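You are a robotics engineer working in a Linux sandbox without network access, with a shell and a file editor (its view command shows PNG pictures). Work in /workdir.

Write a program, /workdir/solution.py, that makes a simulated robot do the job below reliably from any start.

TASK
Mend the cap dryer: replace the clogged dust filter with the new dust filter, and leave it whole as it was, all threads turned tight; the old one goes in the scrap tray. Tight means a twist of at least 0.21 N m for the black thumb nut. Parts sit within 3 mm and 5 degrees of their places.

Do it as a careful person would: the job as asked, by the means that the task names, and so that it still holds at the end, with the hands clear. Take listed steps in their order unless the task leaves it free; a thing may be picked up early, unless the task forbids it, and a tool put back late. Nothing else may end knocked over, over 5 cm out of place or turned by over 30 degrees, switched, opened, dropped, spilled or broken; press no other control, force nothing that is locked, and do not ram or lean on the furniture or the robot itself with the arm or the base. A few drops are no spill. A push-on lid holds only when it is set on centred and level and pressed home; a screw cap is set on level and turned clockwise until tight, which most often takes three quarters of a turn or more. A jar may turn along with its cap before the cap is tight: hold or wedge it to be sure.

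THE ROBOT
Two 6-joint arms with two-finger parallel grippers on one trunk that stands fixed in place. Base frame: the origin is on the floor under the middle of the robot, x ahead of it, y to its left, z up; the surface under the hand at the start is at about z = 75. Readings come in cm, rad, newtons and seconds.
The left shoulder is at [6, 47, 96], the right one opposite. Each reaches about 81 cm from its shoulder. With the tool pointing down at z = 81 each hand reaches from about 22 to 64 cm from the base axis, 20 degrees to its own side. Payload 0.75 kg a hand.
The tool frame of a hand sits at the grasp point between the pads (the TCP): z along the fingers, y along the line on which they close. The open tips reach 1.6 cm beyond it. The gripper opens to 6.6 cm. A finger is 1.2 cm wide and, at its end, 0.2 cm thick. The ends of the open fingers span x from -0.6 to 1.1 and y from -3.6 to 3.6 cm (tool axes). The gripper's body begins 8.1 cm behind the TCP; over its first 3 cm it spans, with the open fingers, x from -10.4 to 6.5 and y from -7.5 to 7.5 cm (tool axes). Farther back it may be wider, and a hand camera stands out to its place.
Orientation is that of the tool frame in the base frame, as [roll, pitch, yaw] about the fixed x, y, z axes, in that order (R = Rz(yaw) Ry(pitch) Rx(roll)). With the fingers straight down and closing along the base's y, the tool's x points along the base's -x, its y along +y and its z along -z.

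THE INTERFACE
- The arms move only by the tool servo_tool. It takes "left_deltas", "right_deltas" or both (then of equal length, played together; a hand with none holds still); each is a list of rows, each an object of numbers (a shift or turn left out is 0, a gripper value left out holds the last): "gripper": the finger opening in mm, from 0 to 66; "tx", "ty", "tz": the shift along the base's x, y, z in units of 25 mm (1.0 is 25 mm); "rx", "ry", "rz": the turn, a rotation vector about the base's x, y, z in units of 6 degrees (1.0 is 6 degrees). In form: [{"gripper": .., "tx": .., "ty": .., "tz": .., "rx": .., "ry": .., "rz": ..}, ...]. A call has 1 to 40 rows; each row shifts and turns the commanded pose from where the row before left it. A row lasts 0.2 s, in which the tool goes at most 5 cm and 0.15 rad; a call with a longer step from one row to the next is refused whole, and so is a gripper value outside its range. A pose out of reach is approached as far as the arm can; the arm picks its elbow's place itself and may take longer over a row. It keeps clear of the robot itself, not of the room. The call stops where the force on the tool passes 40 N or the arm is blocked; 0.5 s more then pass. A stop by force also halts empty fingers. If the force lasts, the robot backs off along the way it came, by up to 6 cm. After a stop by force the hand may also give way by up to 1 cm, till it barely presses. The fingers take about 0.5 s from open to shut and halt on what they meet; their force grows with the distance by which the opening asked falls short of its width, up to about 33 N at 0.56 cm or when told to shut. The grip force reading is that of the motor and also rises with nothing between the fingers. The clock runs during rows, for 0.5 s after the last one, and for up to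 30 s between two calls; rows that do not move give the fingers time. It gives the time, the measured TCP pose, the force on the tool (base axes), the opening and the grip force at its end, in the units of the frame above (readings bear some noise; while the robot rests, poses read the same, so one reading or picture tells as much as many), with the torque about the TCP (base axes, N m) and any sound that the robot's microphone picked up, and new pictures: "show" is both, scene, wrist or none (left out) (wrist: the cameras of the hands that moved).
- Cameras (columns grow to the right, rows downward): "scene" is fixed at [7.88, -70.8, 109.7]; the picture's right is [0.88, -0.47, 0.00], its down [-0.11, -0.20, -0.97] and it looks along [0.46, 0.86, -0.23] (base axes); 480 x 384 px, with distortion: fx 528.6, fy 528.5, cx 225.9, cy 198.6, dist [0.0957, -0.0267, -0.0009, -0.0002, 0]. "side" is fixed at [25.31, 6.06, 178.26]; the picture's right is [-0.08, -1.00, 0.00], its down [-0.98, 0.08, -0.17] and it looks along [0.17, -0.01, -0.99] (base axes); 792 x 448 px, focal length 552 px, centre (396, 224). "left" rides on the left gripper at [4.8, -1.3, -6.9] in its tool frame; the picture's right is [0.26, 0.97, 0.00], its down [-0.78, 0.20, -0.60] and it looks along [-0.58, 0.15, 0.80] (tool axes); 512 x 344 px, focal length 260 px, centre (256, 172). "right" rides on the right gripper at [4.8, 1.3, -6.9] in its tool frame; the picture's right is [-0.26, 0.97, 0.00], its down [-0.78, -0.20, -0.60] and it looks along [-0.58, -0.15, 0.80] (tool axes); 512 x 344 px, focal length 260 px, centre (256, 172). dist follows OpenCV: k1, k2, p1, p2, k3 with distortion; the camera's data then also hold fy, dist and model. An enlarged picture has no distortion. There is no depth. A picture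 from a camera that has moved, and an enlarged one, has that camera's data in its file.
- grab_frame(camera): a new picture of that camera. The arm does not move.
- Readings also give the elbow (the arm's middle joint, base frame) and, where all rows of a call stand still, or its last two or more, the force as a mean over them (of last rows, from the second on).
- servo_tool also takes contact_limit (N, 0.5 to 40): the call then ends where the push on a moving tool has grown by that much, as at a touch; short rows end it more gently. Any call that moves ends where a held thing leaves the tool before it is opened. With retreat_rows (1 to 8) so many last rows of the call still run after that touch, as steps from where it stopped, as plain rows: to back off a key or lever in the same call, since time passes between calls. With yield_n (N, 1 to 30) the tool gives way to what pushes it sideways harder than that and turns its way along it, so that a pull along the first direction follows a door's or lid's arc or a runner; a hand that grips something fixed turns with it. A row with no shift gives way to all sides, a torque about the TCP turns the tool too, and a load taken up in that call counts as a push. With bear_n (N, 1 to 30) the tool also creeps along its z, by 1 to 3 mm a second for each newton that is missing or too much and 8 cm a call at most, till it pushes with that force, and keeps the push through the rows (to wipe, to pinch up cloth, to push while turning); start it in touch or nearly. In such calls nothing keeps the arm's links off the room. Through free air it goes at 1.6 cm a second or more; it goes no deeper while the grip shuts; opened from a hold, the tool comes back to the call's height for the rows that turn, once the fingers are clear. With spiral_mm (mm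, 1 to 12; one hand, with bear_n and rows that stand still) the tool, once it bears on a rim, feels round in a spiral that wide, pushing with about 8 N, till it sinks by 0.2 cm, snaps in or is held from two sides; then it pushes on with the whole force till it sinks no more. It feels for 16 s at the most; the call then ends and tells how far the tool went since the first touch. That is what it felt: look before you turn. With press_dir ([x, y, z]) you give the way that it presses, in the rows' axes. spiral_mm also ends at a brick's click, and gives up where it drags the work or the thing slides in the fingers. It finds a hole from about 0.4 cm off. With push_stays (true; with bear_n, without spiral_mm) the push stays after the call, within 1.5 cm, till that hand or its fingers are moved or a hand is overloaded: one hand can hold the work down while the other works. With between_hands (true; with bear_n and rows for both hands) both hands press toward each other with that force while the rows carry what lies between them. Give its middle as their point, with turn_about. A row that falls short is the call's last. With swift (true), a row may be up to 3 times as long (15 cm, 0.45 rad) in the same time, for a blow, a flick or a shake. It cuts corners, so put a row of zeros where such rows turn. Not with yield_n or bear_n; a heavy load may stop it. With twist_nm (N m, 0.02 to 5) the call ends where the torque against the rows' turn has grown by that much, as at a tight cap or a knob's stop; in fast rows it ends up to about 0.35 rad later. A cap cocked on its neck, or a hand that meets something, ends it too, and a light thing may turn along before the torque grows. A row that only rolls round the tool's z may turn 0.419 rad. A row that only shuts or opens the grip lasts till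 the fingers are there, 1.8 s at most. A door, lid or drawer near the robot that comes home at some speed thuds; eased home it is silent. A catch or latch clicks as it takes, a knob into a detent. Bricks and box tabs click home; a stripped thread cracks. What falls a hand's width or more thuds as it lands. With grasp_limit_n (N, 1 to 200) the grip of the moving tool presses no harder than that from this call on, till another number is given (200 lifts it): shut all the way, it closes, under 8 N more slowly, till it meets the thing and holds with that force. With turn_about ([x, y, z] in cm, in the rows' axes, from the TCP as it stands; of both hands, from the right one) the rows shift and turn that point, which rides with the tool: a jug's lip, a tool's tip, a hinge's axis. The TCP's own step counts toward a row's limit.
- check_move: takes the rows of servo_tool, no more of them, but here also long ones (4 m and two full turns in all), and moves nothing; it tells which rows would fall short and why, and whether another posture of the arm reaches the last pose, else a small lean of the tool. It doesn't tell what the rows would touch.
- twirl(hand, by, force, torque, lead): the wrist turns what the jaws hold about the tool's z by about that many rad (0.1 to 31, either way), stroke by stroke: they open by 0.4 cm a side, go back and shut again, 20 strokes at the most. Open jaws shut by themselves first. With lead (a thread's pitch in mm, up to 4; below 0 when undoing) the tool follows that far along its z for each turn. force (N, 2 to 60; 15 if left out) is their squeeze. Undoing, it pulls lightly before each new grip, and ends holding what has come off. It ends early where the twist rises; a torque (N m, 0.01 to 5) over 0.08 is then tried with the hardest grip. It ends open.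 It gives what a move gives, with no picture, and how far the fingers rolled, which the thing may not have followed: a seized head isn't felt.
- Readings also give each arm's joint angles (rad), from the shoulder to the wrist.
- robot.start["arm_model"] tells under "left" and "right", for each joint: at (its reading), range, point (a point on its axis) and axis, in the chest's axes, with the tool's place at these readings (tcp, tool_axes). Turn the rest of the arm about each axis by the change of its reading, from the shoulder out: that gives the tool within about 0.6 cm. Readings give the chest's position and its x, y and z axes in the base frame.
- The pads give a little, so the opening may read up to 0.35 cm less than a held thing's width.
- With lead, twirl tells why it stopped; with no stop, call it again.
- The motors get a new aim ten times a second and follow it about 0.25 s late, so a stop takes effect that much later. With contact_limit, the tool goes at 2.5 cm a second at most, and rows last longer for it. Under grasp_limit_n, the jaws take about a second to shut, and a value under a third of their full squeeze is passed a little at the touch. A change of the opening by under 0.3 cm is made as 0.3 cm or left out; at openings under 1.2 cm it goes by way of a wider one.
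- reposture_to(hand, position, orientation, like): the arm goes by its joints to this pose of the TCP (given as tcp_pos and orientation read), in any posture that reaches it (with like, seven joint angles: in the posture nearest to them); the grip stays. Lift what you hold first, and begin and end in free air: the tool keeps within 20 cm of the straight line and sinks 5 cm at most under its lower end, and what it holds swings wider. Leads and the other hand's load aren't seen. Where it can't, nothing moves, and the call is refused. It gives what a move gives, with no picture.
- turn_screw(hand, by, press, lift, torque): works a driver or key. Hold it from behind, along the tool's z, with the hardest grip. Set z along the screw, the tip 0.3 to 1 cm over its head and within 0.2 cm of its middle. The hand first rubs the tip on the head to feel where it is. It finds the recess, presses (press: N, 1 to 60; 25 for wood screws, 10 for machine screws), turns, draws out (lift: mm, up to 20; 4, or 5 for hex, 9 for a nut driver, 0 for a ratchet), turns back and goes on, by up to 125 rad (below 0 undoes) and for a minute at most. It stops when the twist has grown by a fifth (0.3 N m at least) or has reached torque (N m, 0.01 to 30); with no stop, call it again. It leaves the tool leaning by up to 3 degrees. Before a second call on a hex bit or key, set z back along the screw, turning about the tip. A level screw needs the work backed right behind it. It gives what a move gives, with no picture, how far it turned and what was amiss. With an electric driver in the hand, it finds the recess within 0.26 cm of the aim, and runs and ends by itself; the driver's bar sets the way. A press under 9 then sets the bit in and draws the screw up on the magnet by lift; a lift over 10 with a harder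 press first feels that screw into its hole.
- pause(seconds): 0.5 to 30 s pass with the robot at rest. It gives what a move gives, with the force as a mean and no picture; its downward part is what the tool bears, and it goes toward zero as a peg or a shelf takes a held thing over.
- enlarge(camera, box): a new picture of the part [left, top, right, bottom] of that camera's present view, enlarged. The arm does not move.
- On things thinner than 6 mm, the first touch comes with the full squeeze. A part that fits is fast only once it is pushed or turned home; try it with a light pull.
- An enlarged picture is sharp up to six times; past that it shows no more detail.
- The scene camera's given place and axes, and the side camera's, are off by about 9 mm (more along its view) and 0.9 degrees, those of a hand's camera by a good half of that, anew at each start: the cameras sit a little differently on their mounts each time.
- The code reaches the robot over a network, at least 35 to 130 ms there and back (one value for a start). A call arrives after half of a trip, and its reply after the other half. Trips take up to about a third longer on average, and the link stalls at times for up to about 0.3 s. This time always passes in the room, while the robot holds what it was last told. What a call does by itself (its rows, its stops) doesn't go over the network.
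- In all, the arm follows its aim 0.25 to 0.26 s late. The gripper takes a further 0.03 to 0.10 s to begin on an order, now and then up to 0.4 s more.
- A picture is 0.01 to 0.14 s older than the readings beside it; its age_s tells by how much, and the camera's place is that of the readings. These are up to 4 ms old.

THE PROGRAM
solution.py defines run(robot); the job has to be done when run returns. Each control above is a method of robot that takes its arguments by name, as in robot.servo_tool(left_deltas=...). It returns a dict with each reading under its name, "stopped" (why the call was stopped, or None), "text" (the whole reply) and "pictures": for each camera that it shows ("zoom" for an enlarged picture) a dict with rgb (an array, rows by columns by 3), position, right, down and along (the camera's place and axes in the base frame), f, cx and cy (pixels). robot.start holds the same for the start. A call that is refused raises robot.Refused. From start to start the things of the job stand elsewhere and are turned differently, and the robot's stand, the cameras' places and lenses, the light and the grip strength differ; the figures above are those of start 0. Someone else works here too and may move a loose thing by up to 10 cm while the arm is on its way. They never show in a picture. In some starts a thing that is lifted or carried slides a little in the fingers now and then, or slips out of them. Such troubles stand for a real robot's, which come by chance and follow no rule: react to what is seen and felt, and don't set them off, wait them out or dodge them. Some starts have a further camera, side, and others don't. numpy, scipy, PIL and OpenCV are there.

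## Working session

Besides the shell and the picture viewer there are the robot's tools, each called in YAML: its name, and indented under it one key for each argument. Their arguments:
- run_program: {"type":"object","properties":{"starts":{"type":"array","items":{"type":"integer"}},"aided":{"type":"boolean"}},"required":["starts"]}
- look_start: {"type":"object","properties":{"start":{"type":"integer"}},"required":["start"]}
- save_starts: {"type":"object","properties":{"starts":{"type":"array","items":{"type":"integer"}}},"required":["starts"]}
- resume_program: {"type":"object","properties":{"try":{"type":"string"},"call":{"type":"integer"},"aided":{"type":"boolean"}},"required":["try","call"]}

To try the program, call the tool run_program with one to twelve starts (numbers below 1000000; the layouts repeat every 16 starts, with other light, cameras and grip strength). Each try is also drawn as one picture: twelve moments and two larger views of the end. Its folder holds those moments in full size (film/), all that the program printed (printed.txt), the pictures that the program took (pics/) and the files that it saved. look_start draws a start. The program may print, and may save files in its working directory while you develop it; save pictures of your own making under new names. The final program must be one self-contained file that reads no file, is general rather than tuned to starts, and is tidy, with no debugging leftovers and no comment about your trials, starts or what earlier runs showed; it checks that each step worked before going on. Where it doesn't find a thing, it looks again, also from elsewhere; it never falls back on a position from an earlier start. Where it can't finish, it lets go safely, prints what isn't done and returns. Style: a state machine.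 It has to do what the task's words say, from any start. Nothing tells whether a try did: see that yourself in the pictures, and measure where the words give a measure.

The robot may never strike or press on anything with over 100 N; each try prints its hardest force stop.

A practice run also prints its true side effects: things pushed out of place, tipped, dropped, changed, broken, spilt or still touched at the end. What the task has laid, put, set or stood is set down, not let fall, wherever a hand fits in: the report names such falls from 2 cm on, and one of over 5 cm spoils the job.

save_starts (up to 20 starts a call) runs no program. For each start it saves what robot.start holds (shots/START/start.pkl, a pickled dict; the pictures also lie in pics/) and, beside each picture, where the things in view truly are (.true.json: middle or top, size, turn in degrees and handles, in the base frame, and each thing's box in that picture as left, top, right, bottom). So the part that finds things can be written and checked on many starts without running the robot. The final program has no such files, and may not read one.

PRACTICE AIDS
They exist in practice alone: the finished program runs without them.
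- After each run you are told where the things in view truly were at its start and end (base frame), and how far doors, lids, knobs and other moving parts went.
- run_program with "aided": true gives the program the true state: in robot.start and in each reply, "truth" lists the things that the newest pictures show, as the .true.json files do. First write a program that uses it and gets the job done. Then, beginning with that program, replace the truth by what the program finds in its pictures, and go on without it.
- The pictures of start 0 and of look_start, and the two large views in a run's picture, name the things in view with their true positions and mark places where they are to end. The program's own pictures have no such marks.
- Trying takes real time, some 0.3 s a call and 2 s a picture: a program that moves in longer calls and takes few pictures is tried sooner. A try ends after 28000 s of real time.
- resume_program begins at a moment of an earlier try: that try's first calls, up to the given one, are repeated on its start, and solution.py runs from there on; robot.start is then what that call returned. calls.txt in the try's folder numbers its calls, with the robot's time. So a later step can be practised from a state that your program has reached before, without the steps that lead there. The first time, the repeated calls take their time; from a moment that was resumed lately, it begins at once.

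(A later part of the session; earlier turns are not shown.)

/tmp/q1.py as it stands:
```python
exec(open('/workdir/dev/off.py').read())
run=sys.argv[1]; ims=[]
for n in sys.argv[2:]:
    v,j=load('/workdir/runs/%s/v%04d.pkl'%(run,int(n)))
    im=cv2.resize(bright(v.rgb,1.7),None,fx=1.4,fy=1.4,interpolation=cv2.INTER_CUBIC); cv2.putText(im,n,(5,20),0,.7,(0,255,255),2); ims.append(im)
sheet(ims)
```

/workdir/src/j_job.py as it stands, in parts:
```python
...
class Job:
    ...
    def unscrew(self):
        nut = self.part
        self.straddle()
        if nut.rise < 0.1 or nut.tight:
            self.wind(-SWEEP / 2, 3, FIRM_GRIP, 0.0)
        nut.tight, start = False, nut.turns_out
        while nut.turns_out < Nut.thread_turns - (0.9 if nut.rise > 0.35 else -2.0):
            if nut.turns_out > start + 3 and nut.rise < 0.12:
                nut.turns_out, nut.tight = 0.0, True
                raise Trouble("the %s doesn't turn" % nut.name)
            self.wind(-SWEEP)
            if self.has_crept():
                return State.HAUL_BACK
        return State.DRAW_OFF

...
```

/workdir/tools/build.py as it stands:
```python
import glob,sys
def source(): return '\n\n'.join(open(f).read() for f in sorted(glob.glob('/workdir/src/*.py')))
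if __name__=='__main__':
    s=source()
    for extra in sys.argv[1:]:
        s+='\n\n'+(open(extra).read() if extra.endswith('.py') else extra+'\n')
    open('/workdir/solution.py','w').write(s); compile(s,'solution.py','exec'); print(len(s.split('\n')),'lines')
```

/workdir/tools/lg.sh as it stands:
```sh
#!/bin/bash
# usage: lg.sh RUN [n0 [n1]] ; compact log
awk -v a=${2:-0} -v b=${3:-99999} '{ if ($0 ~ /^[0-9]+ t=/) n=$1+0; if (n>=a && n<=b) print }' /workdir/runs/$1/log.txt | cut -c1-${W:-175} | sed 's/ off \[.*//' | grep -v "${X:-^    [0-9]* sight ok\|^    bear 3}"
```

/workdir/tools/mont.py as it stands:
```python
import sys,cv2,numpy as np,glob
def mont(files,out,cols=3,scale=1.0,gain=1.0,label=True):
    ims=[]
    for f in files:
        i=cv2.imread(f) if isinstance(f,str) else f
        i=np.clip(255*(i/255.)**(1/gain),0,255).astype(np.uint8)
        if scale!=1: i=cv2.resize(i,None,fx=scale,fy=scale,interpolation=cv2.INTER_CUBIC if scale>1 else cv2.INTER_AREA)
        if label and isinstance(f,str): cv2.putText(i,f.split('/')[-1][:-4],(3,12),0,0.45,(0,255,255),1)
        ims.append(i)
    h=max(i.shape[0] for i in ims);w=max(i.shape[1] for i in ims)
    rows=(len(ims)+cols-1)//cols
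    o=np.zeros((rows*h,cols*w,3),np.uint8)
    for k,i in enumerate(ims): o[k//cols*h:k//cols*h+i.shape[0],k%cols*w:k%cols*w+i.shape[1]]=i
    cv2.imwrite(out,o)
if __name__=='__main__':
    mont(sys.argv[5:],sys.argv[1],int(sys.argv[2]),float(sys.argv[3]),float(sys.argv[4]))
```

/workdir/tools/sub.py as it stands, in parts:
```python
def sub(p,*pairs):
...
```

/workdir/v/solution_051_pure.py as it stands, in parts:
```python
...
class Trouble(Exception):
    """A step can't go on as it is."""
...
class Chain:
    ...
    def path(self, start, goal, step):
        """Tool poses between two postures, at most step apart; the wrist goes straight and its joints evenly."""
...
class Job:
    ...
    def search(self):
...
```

View /workdir/v/m.png

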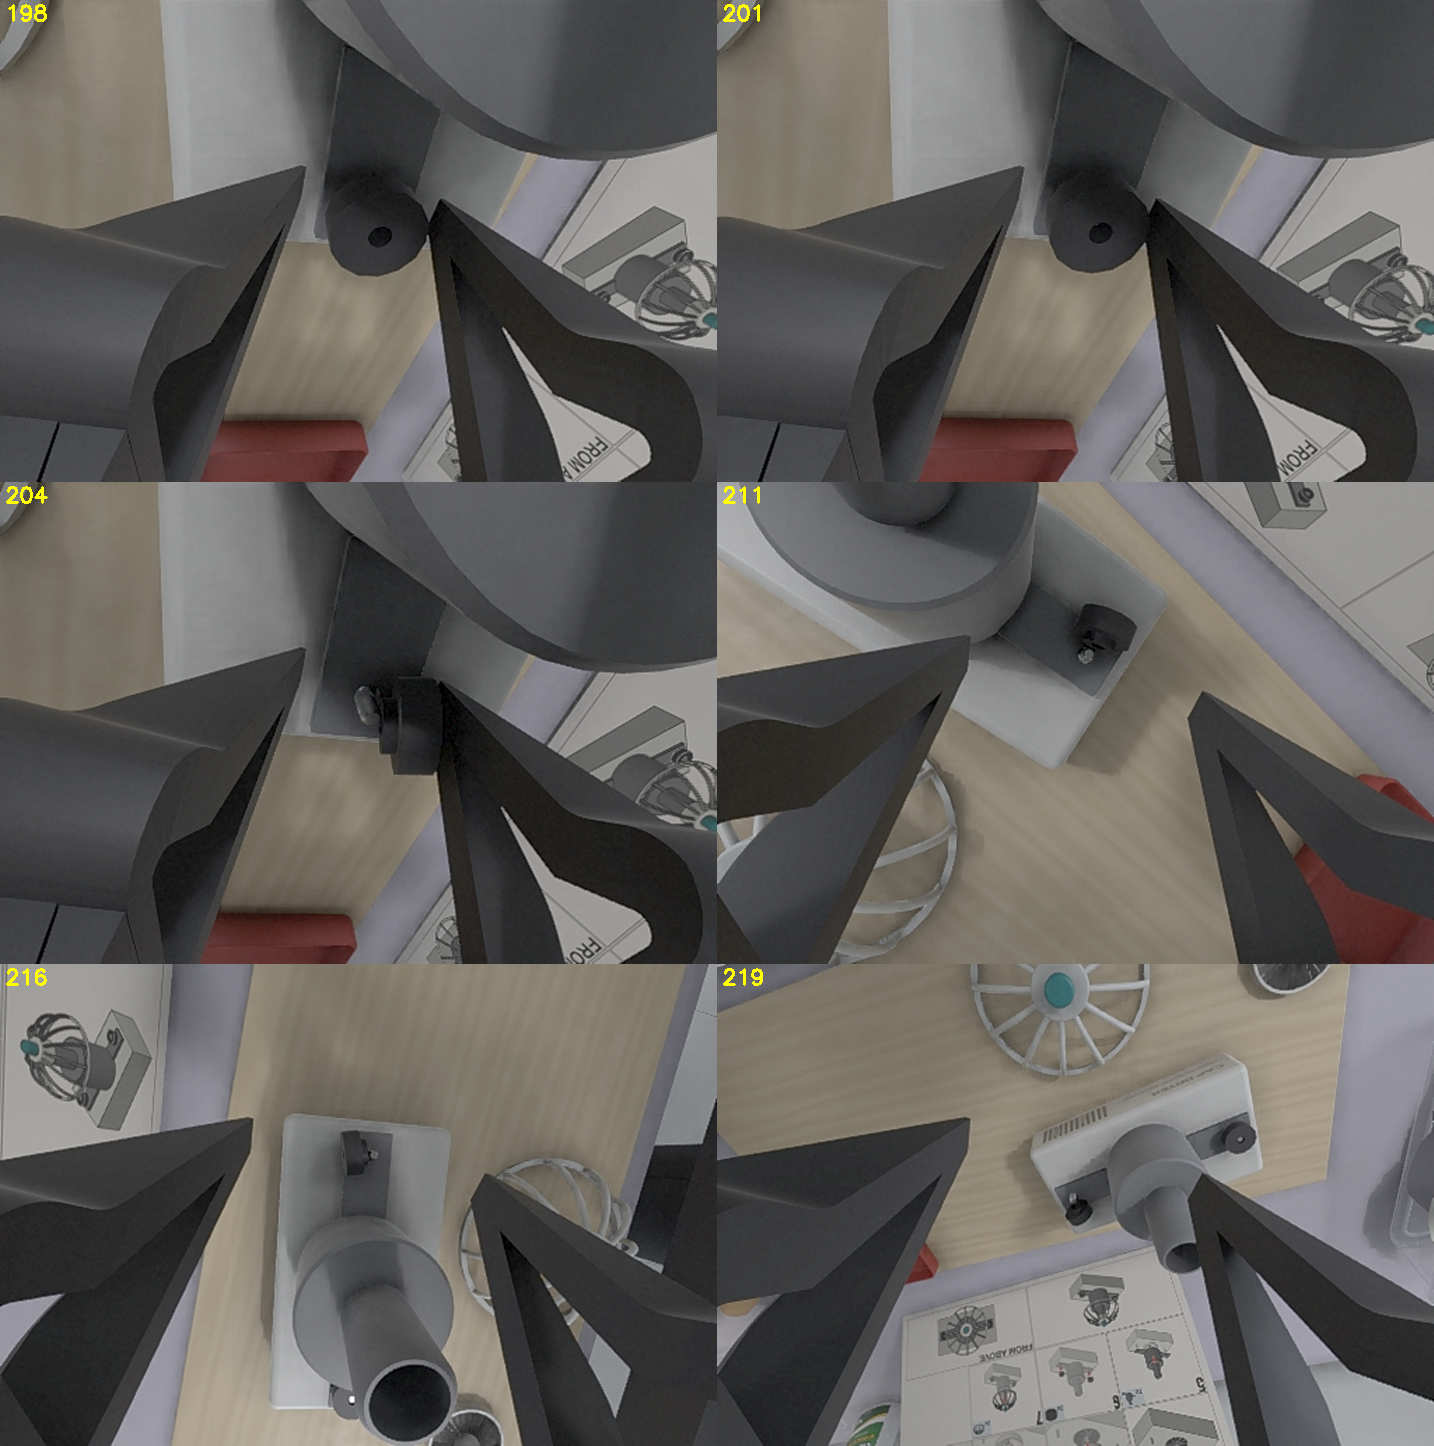

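```bash
cd /workdir; grep -l "doesn't turn" runs/*/log.txt; cat > /tmp/w/un.py <<'E'
import glob,re,sys
rows=[]
for f in sorted(glob.glob('/workdir/runs/0[4-5]*/log.txt')):
    cur=None
    for l in open(f):
        m=re.match(r'\d+ t=\d+ real=\d+ (\w+) (.*)',l)
        if m:
            st=m.group(1)
            if st=='UNSCREW' and cur is None: cur=dict(f=f.split('/')[-2],w=[],d=[],tr=0)
            if cur is not None:
                cur['st']=st
                if st=='RECOVER': cur['tr']+=1
                if st=='CARRY':
                    rows.append(cur);cur=None
            continue
        m=re.search(r'wind .* out (-?[\d.]+) rise ([\d.]+)',l)
        if m and cur is not None:
            (cur['d'] if cur['st']=='DRAW_OFF' else cur['w']).append((float(m.group(1)),float(m.group(2))))
import numpy as np
for r in rows:
    if not r['d'] or not r['w']: continue
    print(r['f'],'tr',r['tr'],'start',r['d'][0],'off',r['d'][-1],'n',len(r['d']),' '.join('%.2f'%x[1] for x in r['w']))
E
python3 /tmp/w/un.py | awk '{print}' | cut -c1-190 | tail -130
```

```text
runs/052_start241/log.txt
040_start104 tr 0 start (5.81, 0.56) off (6.19, 0.62) n 4 0.00 0.03 0.06 0.13 0.17 0.22 0.27 0.31 0.38 0.42 0.46 0.54
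040_start104 tr 0 start (5.81, 0.64) off (6.19, 0.64) n 4 0.00 0.04 0.08 0.17 0.21 0.27 0.31 0.34 0.41 0.47 0.53 0.61
040_start108 tr 0 start (5.81, 0.5) off (6.19, 0.61) n 4 0.00 0.00 0.04 0.05 0.12 0.15 0.19 0.21 0.26 0.34 0.39 0.44
040_start108 tr 0 start (5.81, 0.52) off (6.19, 0.54) n 4 0.00 0.00 0.06 0.09 0.13 0.17 0.25 0.25 0.28 0.36 0.39 0.47
040_start110 tr 0 start (5.81, 0.52) off (6.69, 0.59) n 8 0.00 0.02 0.06 0.11 0.16 0.21 0.26 0.29 0.34 0.38 0.43 0.46
040_start110 tr 0 start (5.81, 0.56) off (6.06, 0.7) n 3 0.00 0.02 0.02 0.11 0.17 0.22 0.27 0.32 0.36 0.39 0.47 0.52
040_start98 tr 0 start (5.81, 0.53) off (6.56, 0.61) n 7 0.00 0.00 0.06 0.11 0.15 0.22 0.24 0.29 0.34 0.39 0.45 0.47
040_start98 tr 0 start (5.81, 0.56) off (6.06, 0.59) n 3 0.00 0.02 0.10 0.15 0.19 0.24 0.29 0.36 0.39 0.44 0.48 0.51
041_start112 tr 0 start (5.81, 0.67) off (7.19, 0.7) n 12 0.00 0.06 0.11 0.15 0.15 0.20 0.24 0.29 0.43 0.52 0.61 0.65
041_start112 tr 0 start (5.81, 0.61) off (6.06, 0.59) n 3 0.00 0.06 0.11 0.18 0.23 0.25 0.34 0.36 0.40 0.46 0.50 0.51
041_start115 tr 0 start (5.81, 0.55) off (6.19, 0.58) n 4 0.00 0.03 0.07 0.12 0.17 0.20 0.27 0.31 0.36 0.42 0.48 0.51
041_start115 tr 0 start (5.81, 0.5) off (6.06, 0.4) n 3 0.00 0.03 0.10 0.15 0.21 0.24 0.29 0.33 0.37 0.42 0.45 0.46
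041_start116 tr 0 start (5.81, 0.53) off (6.19, 0.58) n 4 0.00 0.01 0.04 0.07 0.15 0.19 0.23 0.30 0.34 0.37 0.44 0.47
041_start116 tr 0 start (5.81, 0.56) off (6.06, 0.59) n 3 0.00 0.03 0.05 0.09 0.13 0.21 0.26 0.31 0.35 0.40 0.44 0.49
041_start117 tr 0 start (5.81, 0.42) off (6.06, 0.43) n 3 0.00 0.00 0.00 0.00 0.02 0.06 0.13 0.17 0.21 0.27 0.34 0.37
041_start117 tr 0 start (5.81, 0.56) off (6.19, 0.57) n 4 0.00 0.04 0.04 0.08 0.14 0.18 0.23 0.27 0.34 0.37 0.42 0.49
043_start119 tr 1 start (5.81, 0.54) off (6.06, 0.55) n 3 0.00 0.00 0.05 0.06 0.15 0.19 0.22 0.28 0.36 0.39 0.42 0.48
043_start119 tr 0 start (5.81, 0.55) off (6.06, 0.55) n 3 0.00 0.00 0.05 0.09 0.14 0.18 0.24 0.28 0.33 0.39 0.43 0.49
043_start121 tr 0 start (5.81, 0.52) off (6.06, 0.57) n 3 0.00 0.00 0.03 0.08 0.12 0.17 0.21 0.26 0.33 0.39 0.41 0.46
043_start121 tr 0 start (5.81, 0.46) off (6.06, 0.48) n 3 0.00 0.00 0.00 0.02 0.05 0.10 0.16 0.22 0.27 0.31 0.34 0.41
043_start127 tr 0 start (5.81, 0.5) off (6.19, 0.55) n 4 0.00 0.00 0.01 0.04 0.11 0.18 0.19 0.26 0.29 0.36 0.41 0.45
043_start127 tr 0 start (5.81, 0.54) off (6.06, 0.54) n 3 0.00 0.01 0.03 0.10 0.14 0.18 0.24 0.27 0.33 0.38 0.42 0.47
043_start129 tr 1 start (5.81, 0.7) off (6.33, 0.62) n 3 0.00 0.15 0.20 0.23 0.31 0.36 0.41 0.46 0.53 0.56 0.59 0.66
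043_start129 tr 0 start (5.81, 0.53) off (6.06, 0.56) n 3 0.00 0.02 0.04 0.09 0.13 0.19 0.24 0.29 0.34 0.39 0.44 0.48
043_start134 tr 1 start (5.81, 0.39) off (8.32, 0.7) n 19 0.00 0.06 0.12 0.11 0.09 0.13 0.19 0.22 0.25 0.31 0.33 0.40
043_start134 tr 0 start (5.5, 0.52) off (6.12, 0.57) n 6 0.00 0.00 0.09 0.09 0.12 0.17 0.22 0.25 0.31 0.35 0.42 0.48
043_start139 tr 0 start (5.81, 0.45) off (6.06, 0.61) n 3 0.00 0.00 0.00 0.01 0.05 0.11 0.16 0.20 0.24 0.31 0.33 0.42
043_start139 tr 0 start (5.81, 0.47) off (6.19, 0.52) n 4 0.00 0.00 0.03 0.08 0.13 0.16 0.23 0.27 0.30 0.34 0.38 0.41
046_start144 tr 1 start (5.81, 0.53) off (6.44, 0.61) n 6 0.00 0.13 0.16 0.21 0.23 0.26 0.27 0.31 0.34 0.39 0.43 0.48
046_start144 tr 0 start (5.81, 0.56) off (6.06, 0.62) n 3 0.00 0.00 0.07 0.11 0.16 0.23 0.25 0.33 0.37 0.45 0.50 0.54
046_start146 tr 0 start (5.81, 0.44) off (7.31, 0.6) n 13 0.00 0.00 0.05 0.08 0.13 0.18 0.18 0.19 0.26 0.33 0.37 0.40
046_start146 tr 0 start (5.81, 0.59) off (6.06, 0.65) n 3 0.00 0.02 0.12 0.19 0.24 0.28 0.34 0.41 0.43 0.49 0.54 0.58
046_start154 tr 1 start (5.81, 0.53) off (6.44, 0.65) n 6 0.00 0.02 0.06 0.12 0.18 0.22 0.26 0.32 0.35 0.40 0.46 0.48
046_start154 tr 0 start (5.81, 0.48) off (6.19, 0.53) n 4 0.00 0.00 0.00 0.04 0.09 0.14 0.18 0.23 0.28 0.32 0.39 0.43
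046_start155 tr 0 start (5.81, 0.52) off (6.06, 0.52) n 3 0.00 0.00 0.00 0.04 0.09 0.16 0.19 0.25 0.28 0.36 0.39 0.45
046_start155 tr 0 start (5.81, 0.51) off (6.06, 0.5) n 3 0.00 0.01 0.01 0.08 0.12 0.15 0.20 0.25 0.32 0.32 0.40 0.45
046_start157 tr 0 start (5.81, 0.54) off (6.06, 0.55) n 3 0.00 0.00 0.02 0.08 0.14 0.17 0.23 0.26 0.34 0.37 0.44 0.49
046_start157 tr 0 start (5.81, 0.54) off (6.19, 0.58) n 4 0.00 0.03 0.04 0.08 0.13 0.18 0.21 0.26 0.33 0.35 0.42 0.47
047_start161 tr 0 start (5.81, 0.54) off (6.06, 0.52) n 3 0.00 0.01 0.03 0.06 0.14 0.20 0.24 0.29 0.34 0.38 0.43 0.46
047_start161 tr 0 start (5.81, 0.5) off (6.06, 0.53) n 3 0.00 0.00 0.05 0.09 0.13 0.18 0.22 0.27 0.32 0.37 0.41 0.46
047_start162 tr 0 start (7.31, 0.4) off (9.44, 0.6) n 18 0.00 0.04 0.07 0.10 0.09 0.09 0.13 0.16 0.20 0.26 0.24 0.24 0.25 0.29 0.35
047_start162 tr 1 start (5.5, 0.49) off (6.12, 0.48) n 6 0.00 0.00 0.08 0.06 0.09 0.18 0.17 0.22 0.28 0.34 0.35 0.44
047_start164 tr 0 start (5.81, 0.53) off (6.19, 0.55) n 4 0.00 0.01 0.04 0.08 0.15 0.17 0.22 0.27 0.33 0.39 0.43 0.48
047_start164 tr 0 start (5.81, 0.54) off (6.06, 0.56) n 3 0.00 0.02 0.05 0.10 0.17 0.18 0.22 0.29 0.33 0.40 0.46 0.51
047_start166 tr 0 start (5.81, 0.42) off (6.94, 0.55) n 10 0.00 0.00 0.06 0.09 0.12 0.15 0.18 0.24 0.27 0.30 0.36 0.39
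047_start166 tr 0 start (5.81, 0.66) off (6.06, 0.68) n 3 0.00 0.00 0.16 0.21 0.24 0.31 0.36 0.42 0.44 0.49 0.56 0.63
047_start168 tr 0 start (5.81, 0.53) off (6.31, 0.62) n 5 0.00 0.00 0.05 0.08 0.15 0.20 0.27 0.28 0.33 0.37 0.42 0.48
047_start168 tr 0 start (5.81, 0.6) off (6.06, 0.63) n 3 0.00 0.04 0.10 0.13 0.20 0.24 0.29 0.35 0.40 0.45 0.50 0.54
050_start197 tr 0 start (5.81, 0.47) off (6.06, 0.48) n 3 0.00 0.00 0.04 0.03 0.07 0.16 0.19 0.22 0.27 0.30 0.38 0.41
050_start197 tr 0 start (5.81, 0.43) off (6.06, 0.41) n 3 0.00 0.00 0.00 0.01 0.06 0.11 0.16 0.20 0.25 0.32 0.36 0.41
050_start199 tr 0 start (5.81, 0.49) off (6.06, 0.52) n 3 0.00 0.00 0.01 0.02 0.08 0.12 0.16 0.23 0.27 0.33 0.37 0.43
050_start199 tr 0 start (5.81, 0.55) off (6.06, 0.57) n 3 0.00 0.02 0.04 0.09 0.14 0.20 0.25 0.30 0.35 0.40 0.43 0.50
050_start205 tr 0 start (5.81, 0.53) off (6.19, 0.56) n 4 0.00 0.00 0.03 0.08 0.13 0.14 0.24 0.27 0.28 0.36 0.39 0.45
050_start205 tr 0 start (5.81, 0.52) off (6.19, 0.69) n 4 0.00 0.00 0.03 0.09 0.13 0.17 0.21 0.27 0.33 0.39 0.43 0.49
050_start206 tr 0 start (5.81, 0.57) off (6.19, 0.58) n 4 0.00 0.02 0.06 0.12 0.17 0.22 0.25 0.29 0.36 0.40 0.46 0.53
050_start206 tr 0 start (5.81, 0.57) off (6.06, 0.66) n 3 0.00 0.01 0.07 0.13 0.17 0.21 0.27 0.33 0.36 0.40 0.45 0.53
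050_start208 tr 0 start (5.81, 0.58) off (6.19, 0.7) n 4 0.00 0.02 0.09 0.14 0.19 0.24 0.31 0.34 0.40 0.44 0.49 0.52
050_start208 tr 0 start (5.81, 0.56) off (6.06, 0.58) n 3 0.00 0.00 0.06 0.13 0.17 0.22 0.27 0.31 0.38 0.42 0.46 0.49
050_start209 tr 0 start (5.81, 0.55) off (6.06, 0.58) n 3 0.00 0.00 0.06 0.11 0.15 0.17 0.22 0.31 0.31 0.38 0.42 0.48
050_start209 tr 0 start (5.81, 0.54) off (6.06, 0.56) n 3 0.00 0.01 0.05 0.09 0.14 0.21 0.25 0.33 0.38 0.39 0.45 0.51
050_start210 tr 0 start (5.81, 0.48) off (6.69, 0.59) n 8 0.00 0.01 0.07 0.10 0.16 0.22 0.26 0.27 0.32 0.38 0.41 0.43
050_start210 tr 0 start (5.5, 0.46) off (6.12, 0.52) n 6 0.00 0.03 0.08 0.06 0.08 0.11 0.16 0.20 0.26 0.29 0.37 0.42
050_start211 tr 0 start (5.81, 0.54) off (6.19, 0.58) n 4 0.00 0.01 0.02 0.10 0.14 0.22 0.24 0.29 0.34 0.40 0.45 0.49
050_start211 tr 0 start (5.81, 0.42) off (6.06, 0.54) n 3 0.00 0.00 0.00 0.04 0.07 0.12 0.15 0.19 0.24 0.28 0.35 0.39
050_start214 tr 0 start (5.81, 0.47) off (7.56, 0.68) n 15 0.00 0.07 0.10 0.13 0.17 0.21 0.22 0.28 0.35 0.38 0.39 0.43
050_start214 tr 0 start (5.5, 0.53) off (6.12, 0.58) n 6 0.00 0.01 0.08 0.09 0.16 0.20 0.25 0.29 0.32 0.38 0.43 0.49
050_start217 tr 0 start (5.81, 0.56) off (6.06, 0.51) n 3 0.00 0.04 0.09 0.13 0.18 0.23 0.29 0.33 0.40 0.45 0.48 0.51
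050_start217 tr 0 start (5.81, 0.52) off (6.06, 0.5) n 3 0.00 0.00 0.01 0.07 0.13 0.15 0.21 0.26 0.30 0.36 0.42 0.47
050_start218 tr 1 start (5.81, 0.6) off (6.56, 0.7) n 7 0.00 0.06 0.12 0.15 0.22 0.26 0.32 0.34 0.39 0.46 0.50 0.55
050_start218 tr 0 start (5.81, 0.52) off (6.31, 0.44) n 5 0.00 0.01 0.07 0.11 0.16 0.19 0.24 0.29 0.34 0.38 0.42 0.48
050_start219 tr 1 start (5.81, 0.56) off (6.06, 0.54) n 3 0.00 0.06 0.10 0.12 0.17 0.21 0.27 0.34 0.38 0.41 0.48 0.50
050_start219 tr 0 start (5.81, 0.54) off (6.19, 0.6) n 4 0.00 0.00 0.05 0.09 0.15 0.21 0.25 0.30 0.34 0.38 0.44 0.50
052_start231 tr 0 start (5.81, 0.5) off (6.06, 0.56) n 3 0.00 0.00 0.02 0.03 0.11 0.16 0.21 0.23 0.29 0.40 0.43 0.45
052_start231 tr 0 start (5.81, 0.47) off (6.06, 0.5) n 3 0.00 0.00 0.00 0.02 0.08 0.11 0.16 0.22 0.25 0.31 0.39 0.43
052_start232 tr 0 start (5.81, 0.55) off (6.19, 0.61) n 4 0.00 0.00 0.02 0.08 0.14 0.19 0.26 0.30 0.34 0.39 0.44 0.48
052_start232 tr 0 start (5.81, 0.58) off (6.19, 0.61) n 4 0.00 0.03 0.08 0.12 0.18 0.21 0.29 0.33 0.39 0.45 0.49 0.51
052_start233 tr 0 start (5.81, 0.57) off (6.06, 0.62) n 3 0.00 0.03 0.06 0.12 0.18 0.21 0.25 0.31 0.33 0.41 0.47 0.51
052_start233 tr 0 start (5.81, 0.4) off (6.19, 0.5) n 4 0.00 0.01 0.00 0.02 0.01 0.08 0.11 0.17 0.22 0.24 0.31 0.37
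052_start235 tr 0 start (5.81, 0.5) off (5.94, 0.5) n 2 0.00 0.00 0.01 0.05 0.07 0.13 0.18 0.22 0.29 0.32 0.38 0.41
052_start235 tr 0 start (5.81, 0.46) off (6.19, 0.44) n 4 0.00 0.00 0.01 0.02 0.06 0.12 0.16 0.20 0.27 0.29 0.37 0.42
052_start237 tr 0 start (5.81, 0.53) off (6.06, 0.54) n 3 0.00 0.00 0.02 0.09 0.13 0.18 0.22 0.27 0.31 0.34 0.41 0.45
052_start237 tr 0 start (5.81, 0.5) off (6.19, 0.67) n 4 0.00 0.01 0.06 0.10 0.14 0.18 0.22 0.28 0.34 0.39 0.41 0.48
052_start240 tr 0 start (5.81, 0.46) off (6.31, 0.44) n 5 0.00 0.02 0.06 0.08 0.13 0.17 0.23 0.28 0.29 0.33 0.38 0.43
052_start240 tr 0 start (5.81, 0.56) off (6.06, 0.59) n 3 0.00 0.02 0.05 0.11 0.15 0.20 0.27 0.29 0.34 0.40 0.47 0.50
052_start242 tr 0 start (6.31, 0.42) off (8.06, 0.6) n 15 0.00 0.00 0.00 0.00 0.01 0.06 0.13 0.18 0.23 0.23 0.29 0.32 0.37
052_start242 tr 0 start (5.5, 0.48) off (6.12, 0.54) n 6 0.00 0.00 0.04 0.09 0.10 0.15 0.18 0.25 0.29 0.34 0.40 0.46
052_start243 tr 0 start (5.81, 0.52) off (6.19, 0.58) n 4 0.00 0.00 0.05 0.08 0.11 0.15 0.28 0.27 0.31 0.39 0.40 0.48
052_start243 tr 0 start (5.81, 0.52) off (6.06, 0.47) n 3 0.00 0.00 0.05 0.11 0.12 0.17 0.24 0.28 0.33 0.39 0.42 0.46
052_start246 tr 1 start (8.0, 0.4) off (9.5, 0.64) n 13 0.00 0.06 0.08 0.11 0.10 0.10 0.12 0.14 0.16 0.15 0.16 0.18 0.21 0.23 0.27 0.31 0.36
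052_start246 tr 0 start (5.5, 0.51) off (6.12, 0.6) n 6 0.00 0.00 0.08 0.11 0.14 0.18 0.24 0.28 0.32 0.39 0.42 0.48
052_start250 tr 1 start (5.81, 0.58) off (6.19, 0.66) n 4 0.00 0.04 0.09 0.15 0.20 0.27 0.28 0.35 0.39 0.43 0.50 0.55
052_start250 tr 0 start (5.81, 0.52) off (6.19, 0.49) n 4 0.00 0.00 0.05 0.08 0.13 0.18 0.23 0.29 0.34 0.39 0.43 0.47
052_start251 tr 0 start (5.81, 0.62) off (6.06, 0.57) n 3 0.00 0.02 0.02 0.11 0.13 0.17 0.21 0.29 0.36 0.42 0.46 0.55
052_start251 tr 0 start (5.81, 0.55) off (6.06, 0.52) n 3 0.00 0.01 0.05 0.09 0.15 0.18 0.21 0.28 0.35 0.40 0.41 0.49
```

```bash
cd /workdir; python3 - <<'E'
import sys
sys.path.insert(0,'tools')
from sub import sub
sub('src/j_job.py',('''(0.9 if nut.rise > 0.35 else -2.0):
            if nut.turns_out > start + 3 and nut.rise < 0.12:
                nut.turns_out, nut.tight = 0.0, True
                raise Trouble("the %s doesn't turn" % nut.name)
''','''(0.9 if nut.rise > 0.27 else -2.0):
            if nut.turns_out > start + 3 and nut.rise < 0.1:
                raise Trouble("the %s doesn't seem to turn" % nut.name)
'''))
E
sed -n 284,456p src/j_job.py; X="bear 3" W=190 tools/lg.sh 052_start237 400 520 | head -90
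```

```text
    def look_round(self):
        """See to the hood: the close views don't show it, and it is tall enough to be in the gripper's way."""
        hood, used = self.bench.hood, []
        if hood.site is Site.BOARD and self.part is not hood:
            for height in (34.0, 38.0):
                view = self.look_from_above(hood.pose[:2, 3], height, used, either_arm=True)
                self.sight_dryer(view, 3.0)
                if hood in self.find_bulky_parts(view):
                    break
        elif self.steps[0] == (self.bench.cage, Site.DRYER):
            offs = [self.hood_offset(self.look_from_above(self.bench.dryer[:2, 3], 31.0, used)) for _ in range(2)]
            # the cage has play in the hood and the hood on its studs, so the cage is aimed between the two middles
            hood.seat[:2, 3] = np.mean(offs, axis=0)
            self.bench.cage.seat[:2, 3] = 0.35 * hood.seat[:2, 3]
        return State.PLAN

    # ------------------------------------------------------------ states: moving a part

    def plan(self):
        cage = self.bench.cage
        cost, arm, self.hold, self.site, self.taker = self.planner.transfer(*self.steps[0], self.arm)
        if cost >= (CROWDED if cage.site is Site.BOARD and not cage.shifted and self.part is not cage else np.inf):
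            return State.MAKE_ROOM
        self.use(arm)
        return State.APPROACH

    def make_room(self):
        """Have the bulkiest of the waiting parts put further aside."""
        waiting = [part for part in self.bench.standing(self.part) if part.site is Site.BOARD and not part.shifted]
        if not waiting:
            raise Trouble("no arm can move the %s" % self.part.name)
        part = max(waiting, key=lambda part: part.bulk)
        part.site, part.shifted = Site.ASTRAY, True
        self.steps.insert(0, (part, Site.BOARD))
        return State.PLAN

    def grasp_pose(self, rise=0.0):
        return shift(z=rise) @ self.bench.pose_of(self.part) @ inv(self.hold)

    def approach(self):
        part, arm = self.part, self.arm
        over = part.top - part.grip + 1.5
        self.travel(self.planner.above(arm, self.grasp_pose(), over + 3.0, part.gape), part.gape)
        if self.observe(3.5) > 2.0:
            return State.PLAN
        arm.go(self.planner.above(arm, self.grasp_pose(), over, part.gape), 1.0)
        return State.GRASP if self.observe(2.0) < 1.0 else State.PLAN

    def grasp(self):
        part, arm, bench = self.part, self.arm, self.bench
        arm.align(self.grasp_pose(part.top - part.grip + 1.0), 0.25, 2)
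        arm.descend(self.grasp_pose(0.2))
        if self.observe(1.0) > 0.6:
            raise Trouble("the %s has moved" % part.name)
        arm.align(self.grasp_pose(), 0.1, 3)
        before = arm.T
        arm.grip(0.0)
        if abs(arm.opening - part.width) > 0.35:
            raise Trouble("the fingers missed the %s" % part.name)
        self.hold = inv(before) @ bench.pose_of(part)
        return State.LIFT

    def lift(self):
        part, arm, bench = self.part, self.arm, self.bench
        start, site, part.pose = arm.T, part.site, bench.pose_of(part)
        part.site = Site.HAND
        if not arm.pull(shift(z=0.8) @ start, 4):
            arm.feel_slack()
            arm.go(start, 0.5)
            part.site = site
            raise Trouble("the %s doesn't come off" % part.name)
        arm.go(shift(z=bench.lift_from(part, part.pose, site)) @ start, 0.5)
        if site is Site.DRYER:
            self.belief.loosen(0.15, 0.02)
        self.inspect_hold()
        return State.CARRY

    def carry(self):
        part, arm, planner = self.part, self.arm, self.planner
        places = planner.places(part, self.site, self.taker)
        cost, self.target = planner.placing(arm, part, self.hold, self.site, *places)
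        if not np.isfinite(cost):
            if self.site is Site.BOARD:
                raise Trouble("there is no place for the %s" % part.name)
            self.site = Site.BOARD
            return State.CARRY
        if self.site is Site.DRYER:
            self.target = inv(self.bench.dryer) @ self.target
            return State.PEEK
        self.bench.bad_spots.append(self.target)   # till the part stands there
        self.travel(shift(z=self.bench.lift_from(part, self.target, self.site)) @ self.target @ inv(self.hold))
        return State.SET_DOWN

    def set_down(self):
        part, arm = self.part, self.arm
        view = self.inspect_hold()
        if self.site is Site.TRAY and self.tray_has_moved(view, 1.0):
            return State.CARRY
        arm.descend(shift(z=0.7) @ self.target @ inv(self.hold))
        if self.site is Site.TRAY and self.tray_has_moved(self.inspect_hold(), 1.7):
            raise Trouble("the tray has moved")
        arm.press_down(3.0)
        if (arm.T @ self.hold)[2, 3] > self.target[2, 3] + 0.7:
            raise Trouble("something is under the %s" % part.name)
        self.bench.bad_spots.pop()
        return State.RELEASE

    def peek(self):
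        """Sight the dryer beside the held part, from further places till enough of it has shown."""
        seen, used = 0, []
        while len(used) < 3 and seen < GOOD_VIEW:
            used.append(self.planner.peek(self.arm, self.part, self.hold, self.bench.dryer @ self.target, used))
            self.travel(used[-1])
            seen += self.sight_dryer(self.inspect_hold(), 2.5)
        if not seen:
            raise Trouble("the dryer can't be made out")
        return State.SEAT

    def seat(self):
        part, arm, bench = self.part, self.arm, self.bench
        inward = unit((arm.chain.shoulder - (bench.dryer @ part.seat)[:3, 3]) * (1, 1, 0))

        def at(height):
            return bench.dryer @ shift(z=height - part.seat[2, 3]) @ self.target @ inv(self.hold)

        def guide():
            return apply(self.hold, part.guide * UP)

        def off():
            return apply(inv(bench.dryer @ part.seat) @ arm.T, guide()) - part.guide * UP

        def seen_off():
            self.belief.loosen(0.15, 0.015)
            self.sight_dryer(self.inspect_hold(), insist=True)
            return off()

        def seated(within):
            if norm(off()[:2]) > 0.7:
                raise Trouble("the %s has slid off its seat" % part.name)
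            return off()[2] < within

        arm.go(at(part.clear), 1.0)
        arm.align(at(part.clear), 0.15, 2)
        arm.descend(at(part.entry + 0.7))
        self.sight_dryer(self.inspect_hold(), insist=True)
        arm.align(at(part.entry + 0.4), 0.2, 2)
        arm.steer(shift(*part.drift * inward) @ at(part.entry), guide(), 0.06)
        arm.press_down(3.0)
        self.belief.loosen(0.1, 0.01)
        sunk = min(0.5 * (part.entry - part.seat[2, 3]), 0.8)
        if isinstance(part, Nut):   # its height tells too little: it is on its stud if it sinks or can't slide
            before = seen_off()
            arm.press_down(4.0, spiral_mm=4)
            moved = seen_off() - before
            if moved[2] > -0.2 and norm(moved[:2]) > 0.3:
                raise Trouble("the %s slides about on its stud" % part.name)
        elif not seated(sunk):
            arm.press_down(4.0, spiral_mm=4)
        if not seated(0.3):
            arm.press_down(3.0)
        if not seated(sunk):
            raise Trouble("the %s doesn't find its seat" % part.name)
        for _ in range(3 if part is bench.cage else 0):   # its pin has play in the hood
            if norm(seen_off()[:2]) < 0.07:
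                break
            arm.steer(at(part.entry), guide(), 0.05, 3)
        return State.RELEASE

    def let_go(self):
        arm, part = self.arm, self.part
        arm.grip(part.gape)
        arm.go(shift(z=part.top - part.grip + 1.0) @ arm.T, 0.5)

403 t=819 real=754 RELEASE charcoal filter 
    408 find_loose 0.90/189 [ 0.    0.01 -0.1 ] [0.1 0.1 0. ] at [49.79 38.33 75.7 ] tilt 0.1 0.4s
408 t=823 real=757 CHOOSE charcoal filter 
408 t=823 real=757 CHOOSE clogged dust filter 
408 t=823 real=757 LOOK_ROUND clogged dust filter 
    412 sight ok 0.86/30 tool rel [ 0.   -0.12  0.02] [-0.1 -0.1 -0.1] dryer [41.41 29.38 75.78] 119.7
    412 find_loose 0.89/147 [-0.05  0.07 -0.13] [ 0.1 -0.  -0.1] at [43.3   9.7  75.67] tilt 0.1 0.4s
    412 find_loose 0.79/225 [-0.02  0.02 -0.32] [-0.2 -0.2  0.1] at [28.89 -0.26 75.48] tilt 0.3 0.4s
412 t=830 real=763 PLAN clogged dust filter 
412 t=830 real=765 APPROACH clogged dust filter left -> TRAY lean 25
    416 sight ok 0.88/72 tool rel [-0.18  0.1  -0.08] [ 0.3  0.3 -0.1] dryer [41.41 29.39 75.79] 119.5
    419 sight ok 0.85/80 tool rel [-0.03 -0.03  0.03] [ 0. -0.  0.] dryer [41.34 29.41 75.8 ] 119.5
419 t=845 real=775 GRASP clogged dust filter 
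    423 sight ok 0.87/86 tool rel [-0.01 -0.03  0.02] [0.1 0.  0. ] dryer [41.27 29.43 75.81] 119.5
425 t=852 real=780 LIFT clogged dust filter 
    429 inspect_hold 0.94/189 [ 0.04 -0.05  0.06] [ 0.1  0.1 -0. ] at [41.15 29.37 88.67] tilt 0.5 0.2s
429 t=857 real=787 CARRY clogged dust filter 
436 t=873 real=796 SET_DOWN clogged dust filter 
    438 inspect_hold 0.91/181 [-0.02  0.03  0.01] [ 0.4  0.3 -0. ] at [45.36 -5.98 81.23] tilt 0.5 0.2s
441 t=877 real=800 RECOVER clogged dust filter !!!!!! the tray isn't where it was
441 t=877 real=800 BACK_OFF clogged dust filter 
    444 inspect_hold 0.90/181 [ 0.03 -0.03 -0.01] [-0.3 -0.3 -0. ] at [45.79 -6.6  95.91] tilt 8.1 0.3s
444 t=880 real=802 CARRY clogged dust filter 
450 t=890 real=808 SET_DOWN clogged dust filter 
    452 inspect_hold 0.90/179 [-0.02  0.02  0.02] [ 0.3  0.2 -0. ] at [45.41 -6.1  81.15] tilt 0.3 0.2s
455 t=895 real=811 RECOVER clogged dust filter !!!!!! the tray isn't where it was
455 t=895 real=811 BACK_OFF clogged dust filter 
    458 inspect_hold 0.90/181 [ 0.03 -0.02 -0.01] [-0.3 -0.3  0. ] at [45.84 -6.96 95.51] tilt 8.1 0.2s
458 t=897 real=813 CARRY clogged dust filter 
464 t=908 real=820 SET_DOWN clogged dust filter 
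    466 inspect_hold 0.89/178 [-0.02  0.02  0.02] [ 0.2  0.3 -0. ] at [45.6  -6.16 81.37] tilt 0.4 0.2s
469 t=913 real=824 RECOVER clogged dust filter !!!!!! the tray isn't where it was
469 t=913 real=824 BACK_OFF clogged dust filter 
    472 inspect_hold 0.89/177 [ 0.02 -0.02 -0.01] [-0.3 -0.3  0. ] at [45.94 -6.75 95.4 ] tilt 8.4 0.3s
472 t=915 real=826 CARRY clogged dust filter 
481 t=935 real=838 SET_DOWN clogged dust filter 
    483 inspect_hold 0.90/176 [-0.   -0.01 -0.01] [ 0.1 -0.1  0. ] at [27.26 38.96 78.29] tilt 0.5 0.2s
    pressed [-0.02  0.06 -0.62] [0.2 0.1 0. ] part in dryer [15.37  7.58  0.04] F [ 0.7 -0.9  6.7] 4.4s
486 t=942 real=844 RELEASE clogged dust filter 
    491 find_loose 0.92/153 [ 0.05 -0.04  0.08] [ 0.   0.2 -0. ] at [27.15 39.03 75.88] tilt 0.2 0.5s
491 t=947 real=848 CHOOSE clogged dust filter 
491 t=947 real=848 LOOK_ROUND clogged dust filter 
    495 sight ok 0.92/80 tool rel [-0.02  0.08  0.15] [0.2 0.  0.2] dryer [41.26 29.45 75.81] 119.6
    495 find_loose 0.92/156 [-0.19 -0.01  0.1 ] [-0.1  0.1 -0. ] at [43.1   9.69 75.9 ] tilt 0.2 0.3s
    495 find_loose 0.77/158 [-0.25  0.05  0.03] [-0.1 -0.4 -0.2] at [28.64 -0.21 75.83] tilt 0.4 0.3s
495 t=954 real=852 PLAN clogged dust filter 
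495 t=954 real=852 APPROACH clogged dust filter left -> TRAY lean 25
    499 find_loose 0.96/132 [ 0.07 -0.08  0.14] [-0.2 -0.1  0. ] at [27.21 38.95 75.94] tilt 0.2 0.4s
    502 find_loose 0.87/167 [0.01 0.01 0.14] [-0.2 -0.1  0. ] at [27.22 38.96 75.94] tilt 0.2 0.4s
502 t=964 real=859 GRASP clogged dust filter 
    506 find_loose 0.85/193 [-0.01  0.03  0.13] [ 0.  -0.1 -0. ] at [27.21 38.99 75.93] tilt 0.1 0.3s
507 t=969 real=863 LIFT clogged dust filter 
    511 inspect_hold 0.87/167 [-0.04  0.03  0.03] [0.2 0.1 0. ] at [26.95 39.32 78.2 ] tilt 0.6 0.2s
511 t=972 real=866 CARRY clogged dust filter 
518 t=989 real=877 SET_DOWN clogged dust filter 
    520 inspect_hold 0.90/173 [-0.03  0.03  0.04] [ 0.3  0.1 -0. ] at [45.42 -5.87 81.19] tilt 0.3 0.2s
    524 inspect_hold 0.92/177 [0.01 0.   0.01] [-0.  -0.3  0. ] at [45.4  -5.81 76.63] tilt 0.1 0.3s
    pressed [ 0.07 -0.16 -0.25] [-0.6 -0.3  0.1] part in dryer [-32.92  13.82   0.56] F [-0.8  3.6  6.1] 4.9s
```

```bash
cd /workdir; grep -n "def find_patch" -A48 src/c_vision.py; grep -c "tray isn't" runs/*/log.txt | grep -v ":0"
```

```text
209:def find_patch(views, has_colour, half, guess, radius, turns, others=()):
210-    """The level rectangle of that half size, near guess, that best covers what has the colour.
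211-
212-    Gives its pose, and how well what is seen of it has the colour (-1 to 1).
213-    """
214-    step, reach = 0.4, radius + norm(half) + 3
215-    axis = np.arange(-round(reach / step), round(reach / step) + 1) * step
216-    points = apply(guess, grid(axis, axis, [0.0]))
217-    votes, seen = np.zeros((2, len(points)))
218-    for view in views:
219-        shown = view.shows(points, others)
220-        pixels = view.project(points[shown])[0].astype(int)
221-        votes[shown] += np.where(has_colour(*view.tones[pixels[:, 1], pixels[:, 0], 1:].T), 1.0, -1.0)
222-        seen += shown
223-    chart = np.c_[votes / np.maximum(seen, 1), seen > 0].reshape(len(axis), len(axis), 2)
224-    inner, outer = (tuple(2 * round(h / step) + 1 for h in half[::-1] + rim) for rim in (0.0, 2.0))
225-    away, best = np.hypot(axis[:, None], axis), (-np.inf,)
226-    for turn in turns:
227-        back = cv2.getRotationMatrix2D((len(axis) // 2,) * 2, -math.degrees(turn), 1.0)
228-        turned = cv2.warpAffine(chart, back, chart.shape[:2])
229-        within, wider = (cv2.boxFilter(turned, -1, size, normalize=False) for size in (inner, outer))
230-        spilt = (wider - within).sum(axis=-1) / 2
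231-        score = np.where(away < radius, within[..., 0] - spilt - 3 * away, -np.inf)
232-        i, j = np.unravel_index(score.argmax(), score.shape)
233-        if score[i, j] > best[0]:
234-            cover = within[i, j, 0] / max(within[i, j, 1], 0.2 * np.prod(inner))
235-            best = (score[i, j], guess @ spin("z", turn) @ shift(axis[i], axis[j]), cover)
236-    return best[1:]
runs/029_start4/log.txt:2
runs/052_start237/log.txt:3
```

```bash
cd /workdir; ls runs/052_start237/v043[0-9].pkl runs/052_start237/v044[0-9].pkl; python3 /tmp/q1.py 052_start237 438 441 520 524; cat dev/off.py
```

```text
runs/052_start237/v0438.pkl
runs/052_start237/v0441.pkl
runs/052_start237/v0444.pkl
import sys,glob,json
sys.path[:0]=['/workdir/tools']
import build
exec(compile(build.source()+'\n'+open('/workdir/dev/harness.py').read(),'all','exec'))
from mont import mont
def truth(n):
    seen={}
    for f in glob.glob(f'/workdir/shots/{n%16}/pics/*.true.json'):
        for t in json.load(open(f))['things']: seen[t['name']]=t
    def P(name,dy=0): return upright(*seen[name]['centre'][:2],BOARD_TOP,np.radians(seen[name]['yaw']+dy))
    return dict(dryer=P('dryer base'),board=P('cap dryer board',90),tray=P('scrap tray'),fresh=P('dust filter'))
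def views(run): return [(int(f[-8:-4]),)+load(f) for f in sorted(glob.glob(f'/workdir/runs/{run}/v*.pkl'))]
def fresh_view(v):
    w=View(dict(rgb=v.rgb,f=v.f,cx=v.centre[0],cy=v.centre[1]),v.T,v.screens); return w
def diag(v,solids,T,others=(),s=1.5):
    im=cv2.resize(bright(v.rgb,1.5),None,fx=s,fy=s,interpolation=cv2.INTER_CUBIC)
    rows=v.outline(Placed(solids,T),others); px,nm=v.normals(rows); off,cl=v.nearest_edges(px,nm,2)
    for q,o,c in zip(px,off,cl):
        col=(0,255,0) if abs(o)<1 and c>.2 else (0,0,255) if c>.2 else (255,0,0)
        cv2.circle(im,tuple(np.int32((q*s-.5)*16)),22,col,-1,cv2.LINE_AA,4)
    return im
def sheet(ims,cols=2):
    ims=ims+[0*ims[0]]*(-len(ims)%cols)
    cv2.imwrite('/workdir/v/m.png',np.vstack([np.hstack(ims[k:k+cols]) for k in range(0,len(ims),cols)]))
```

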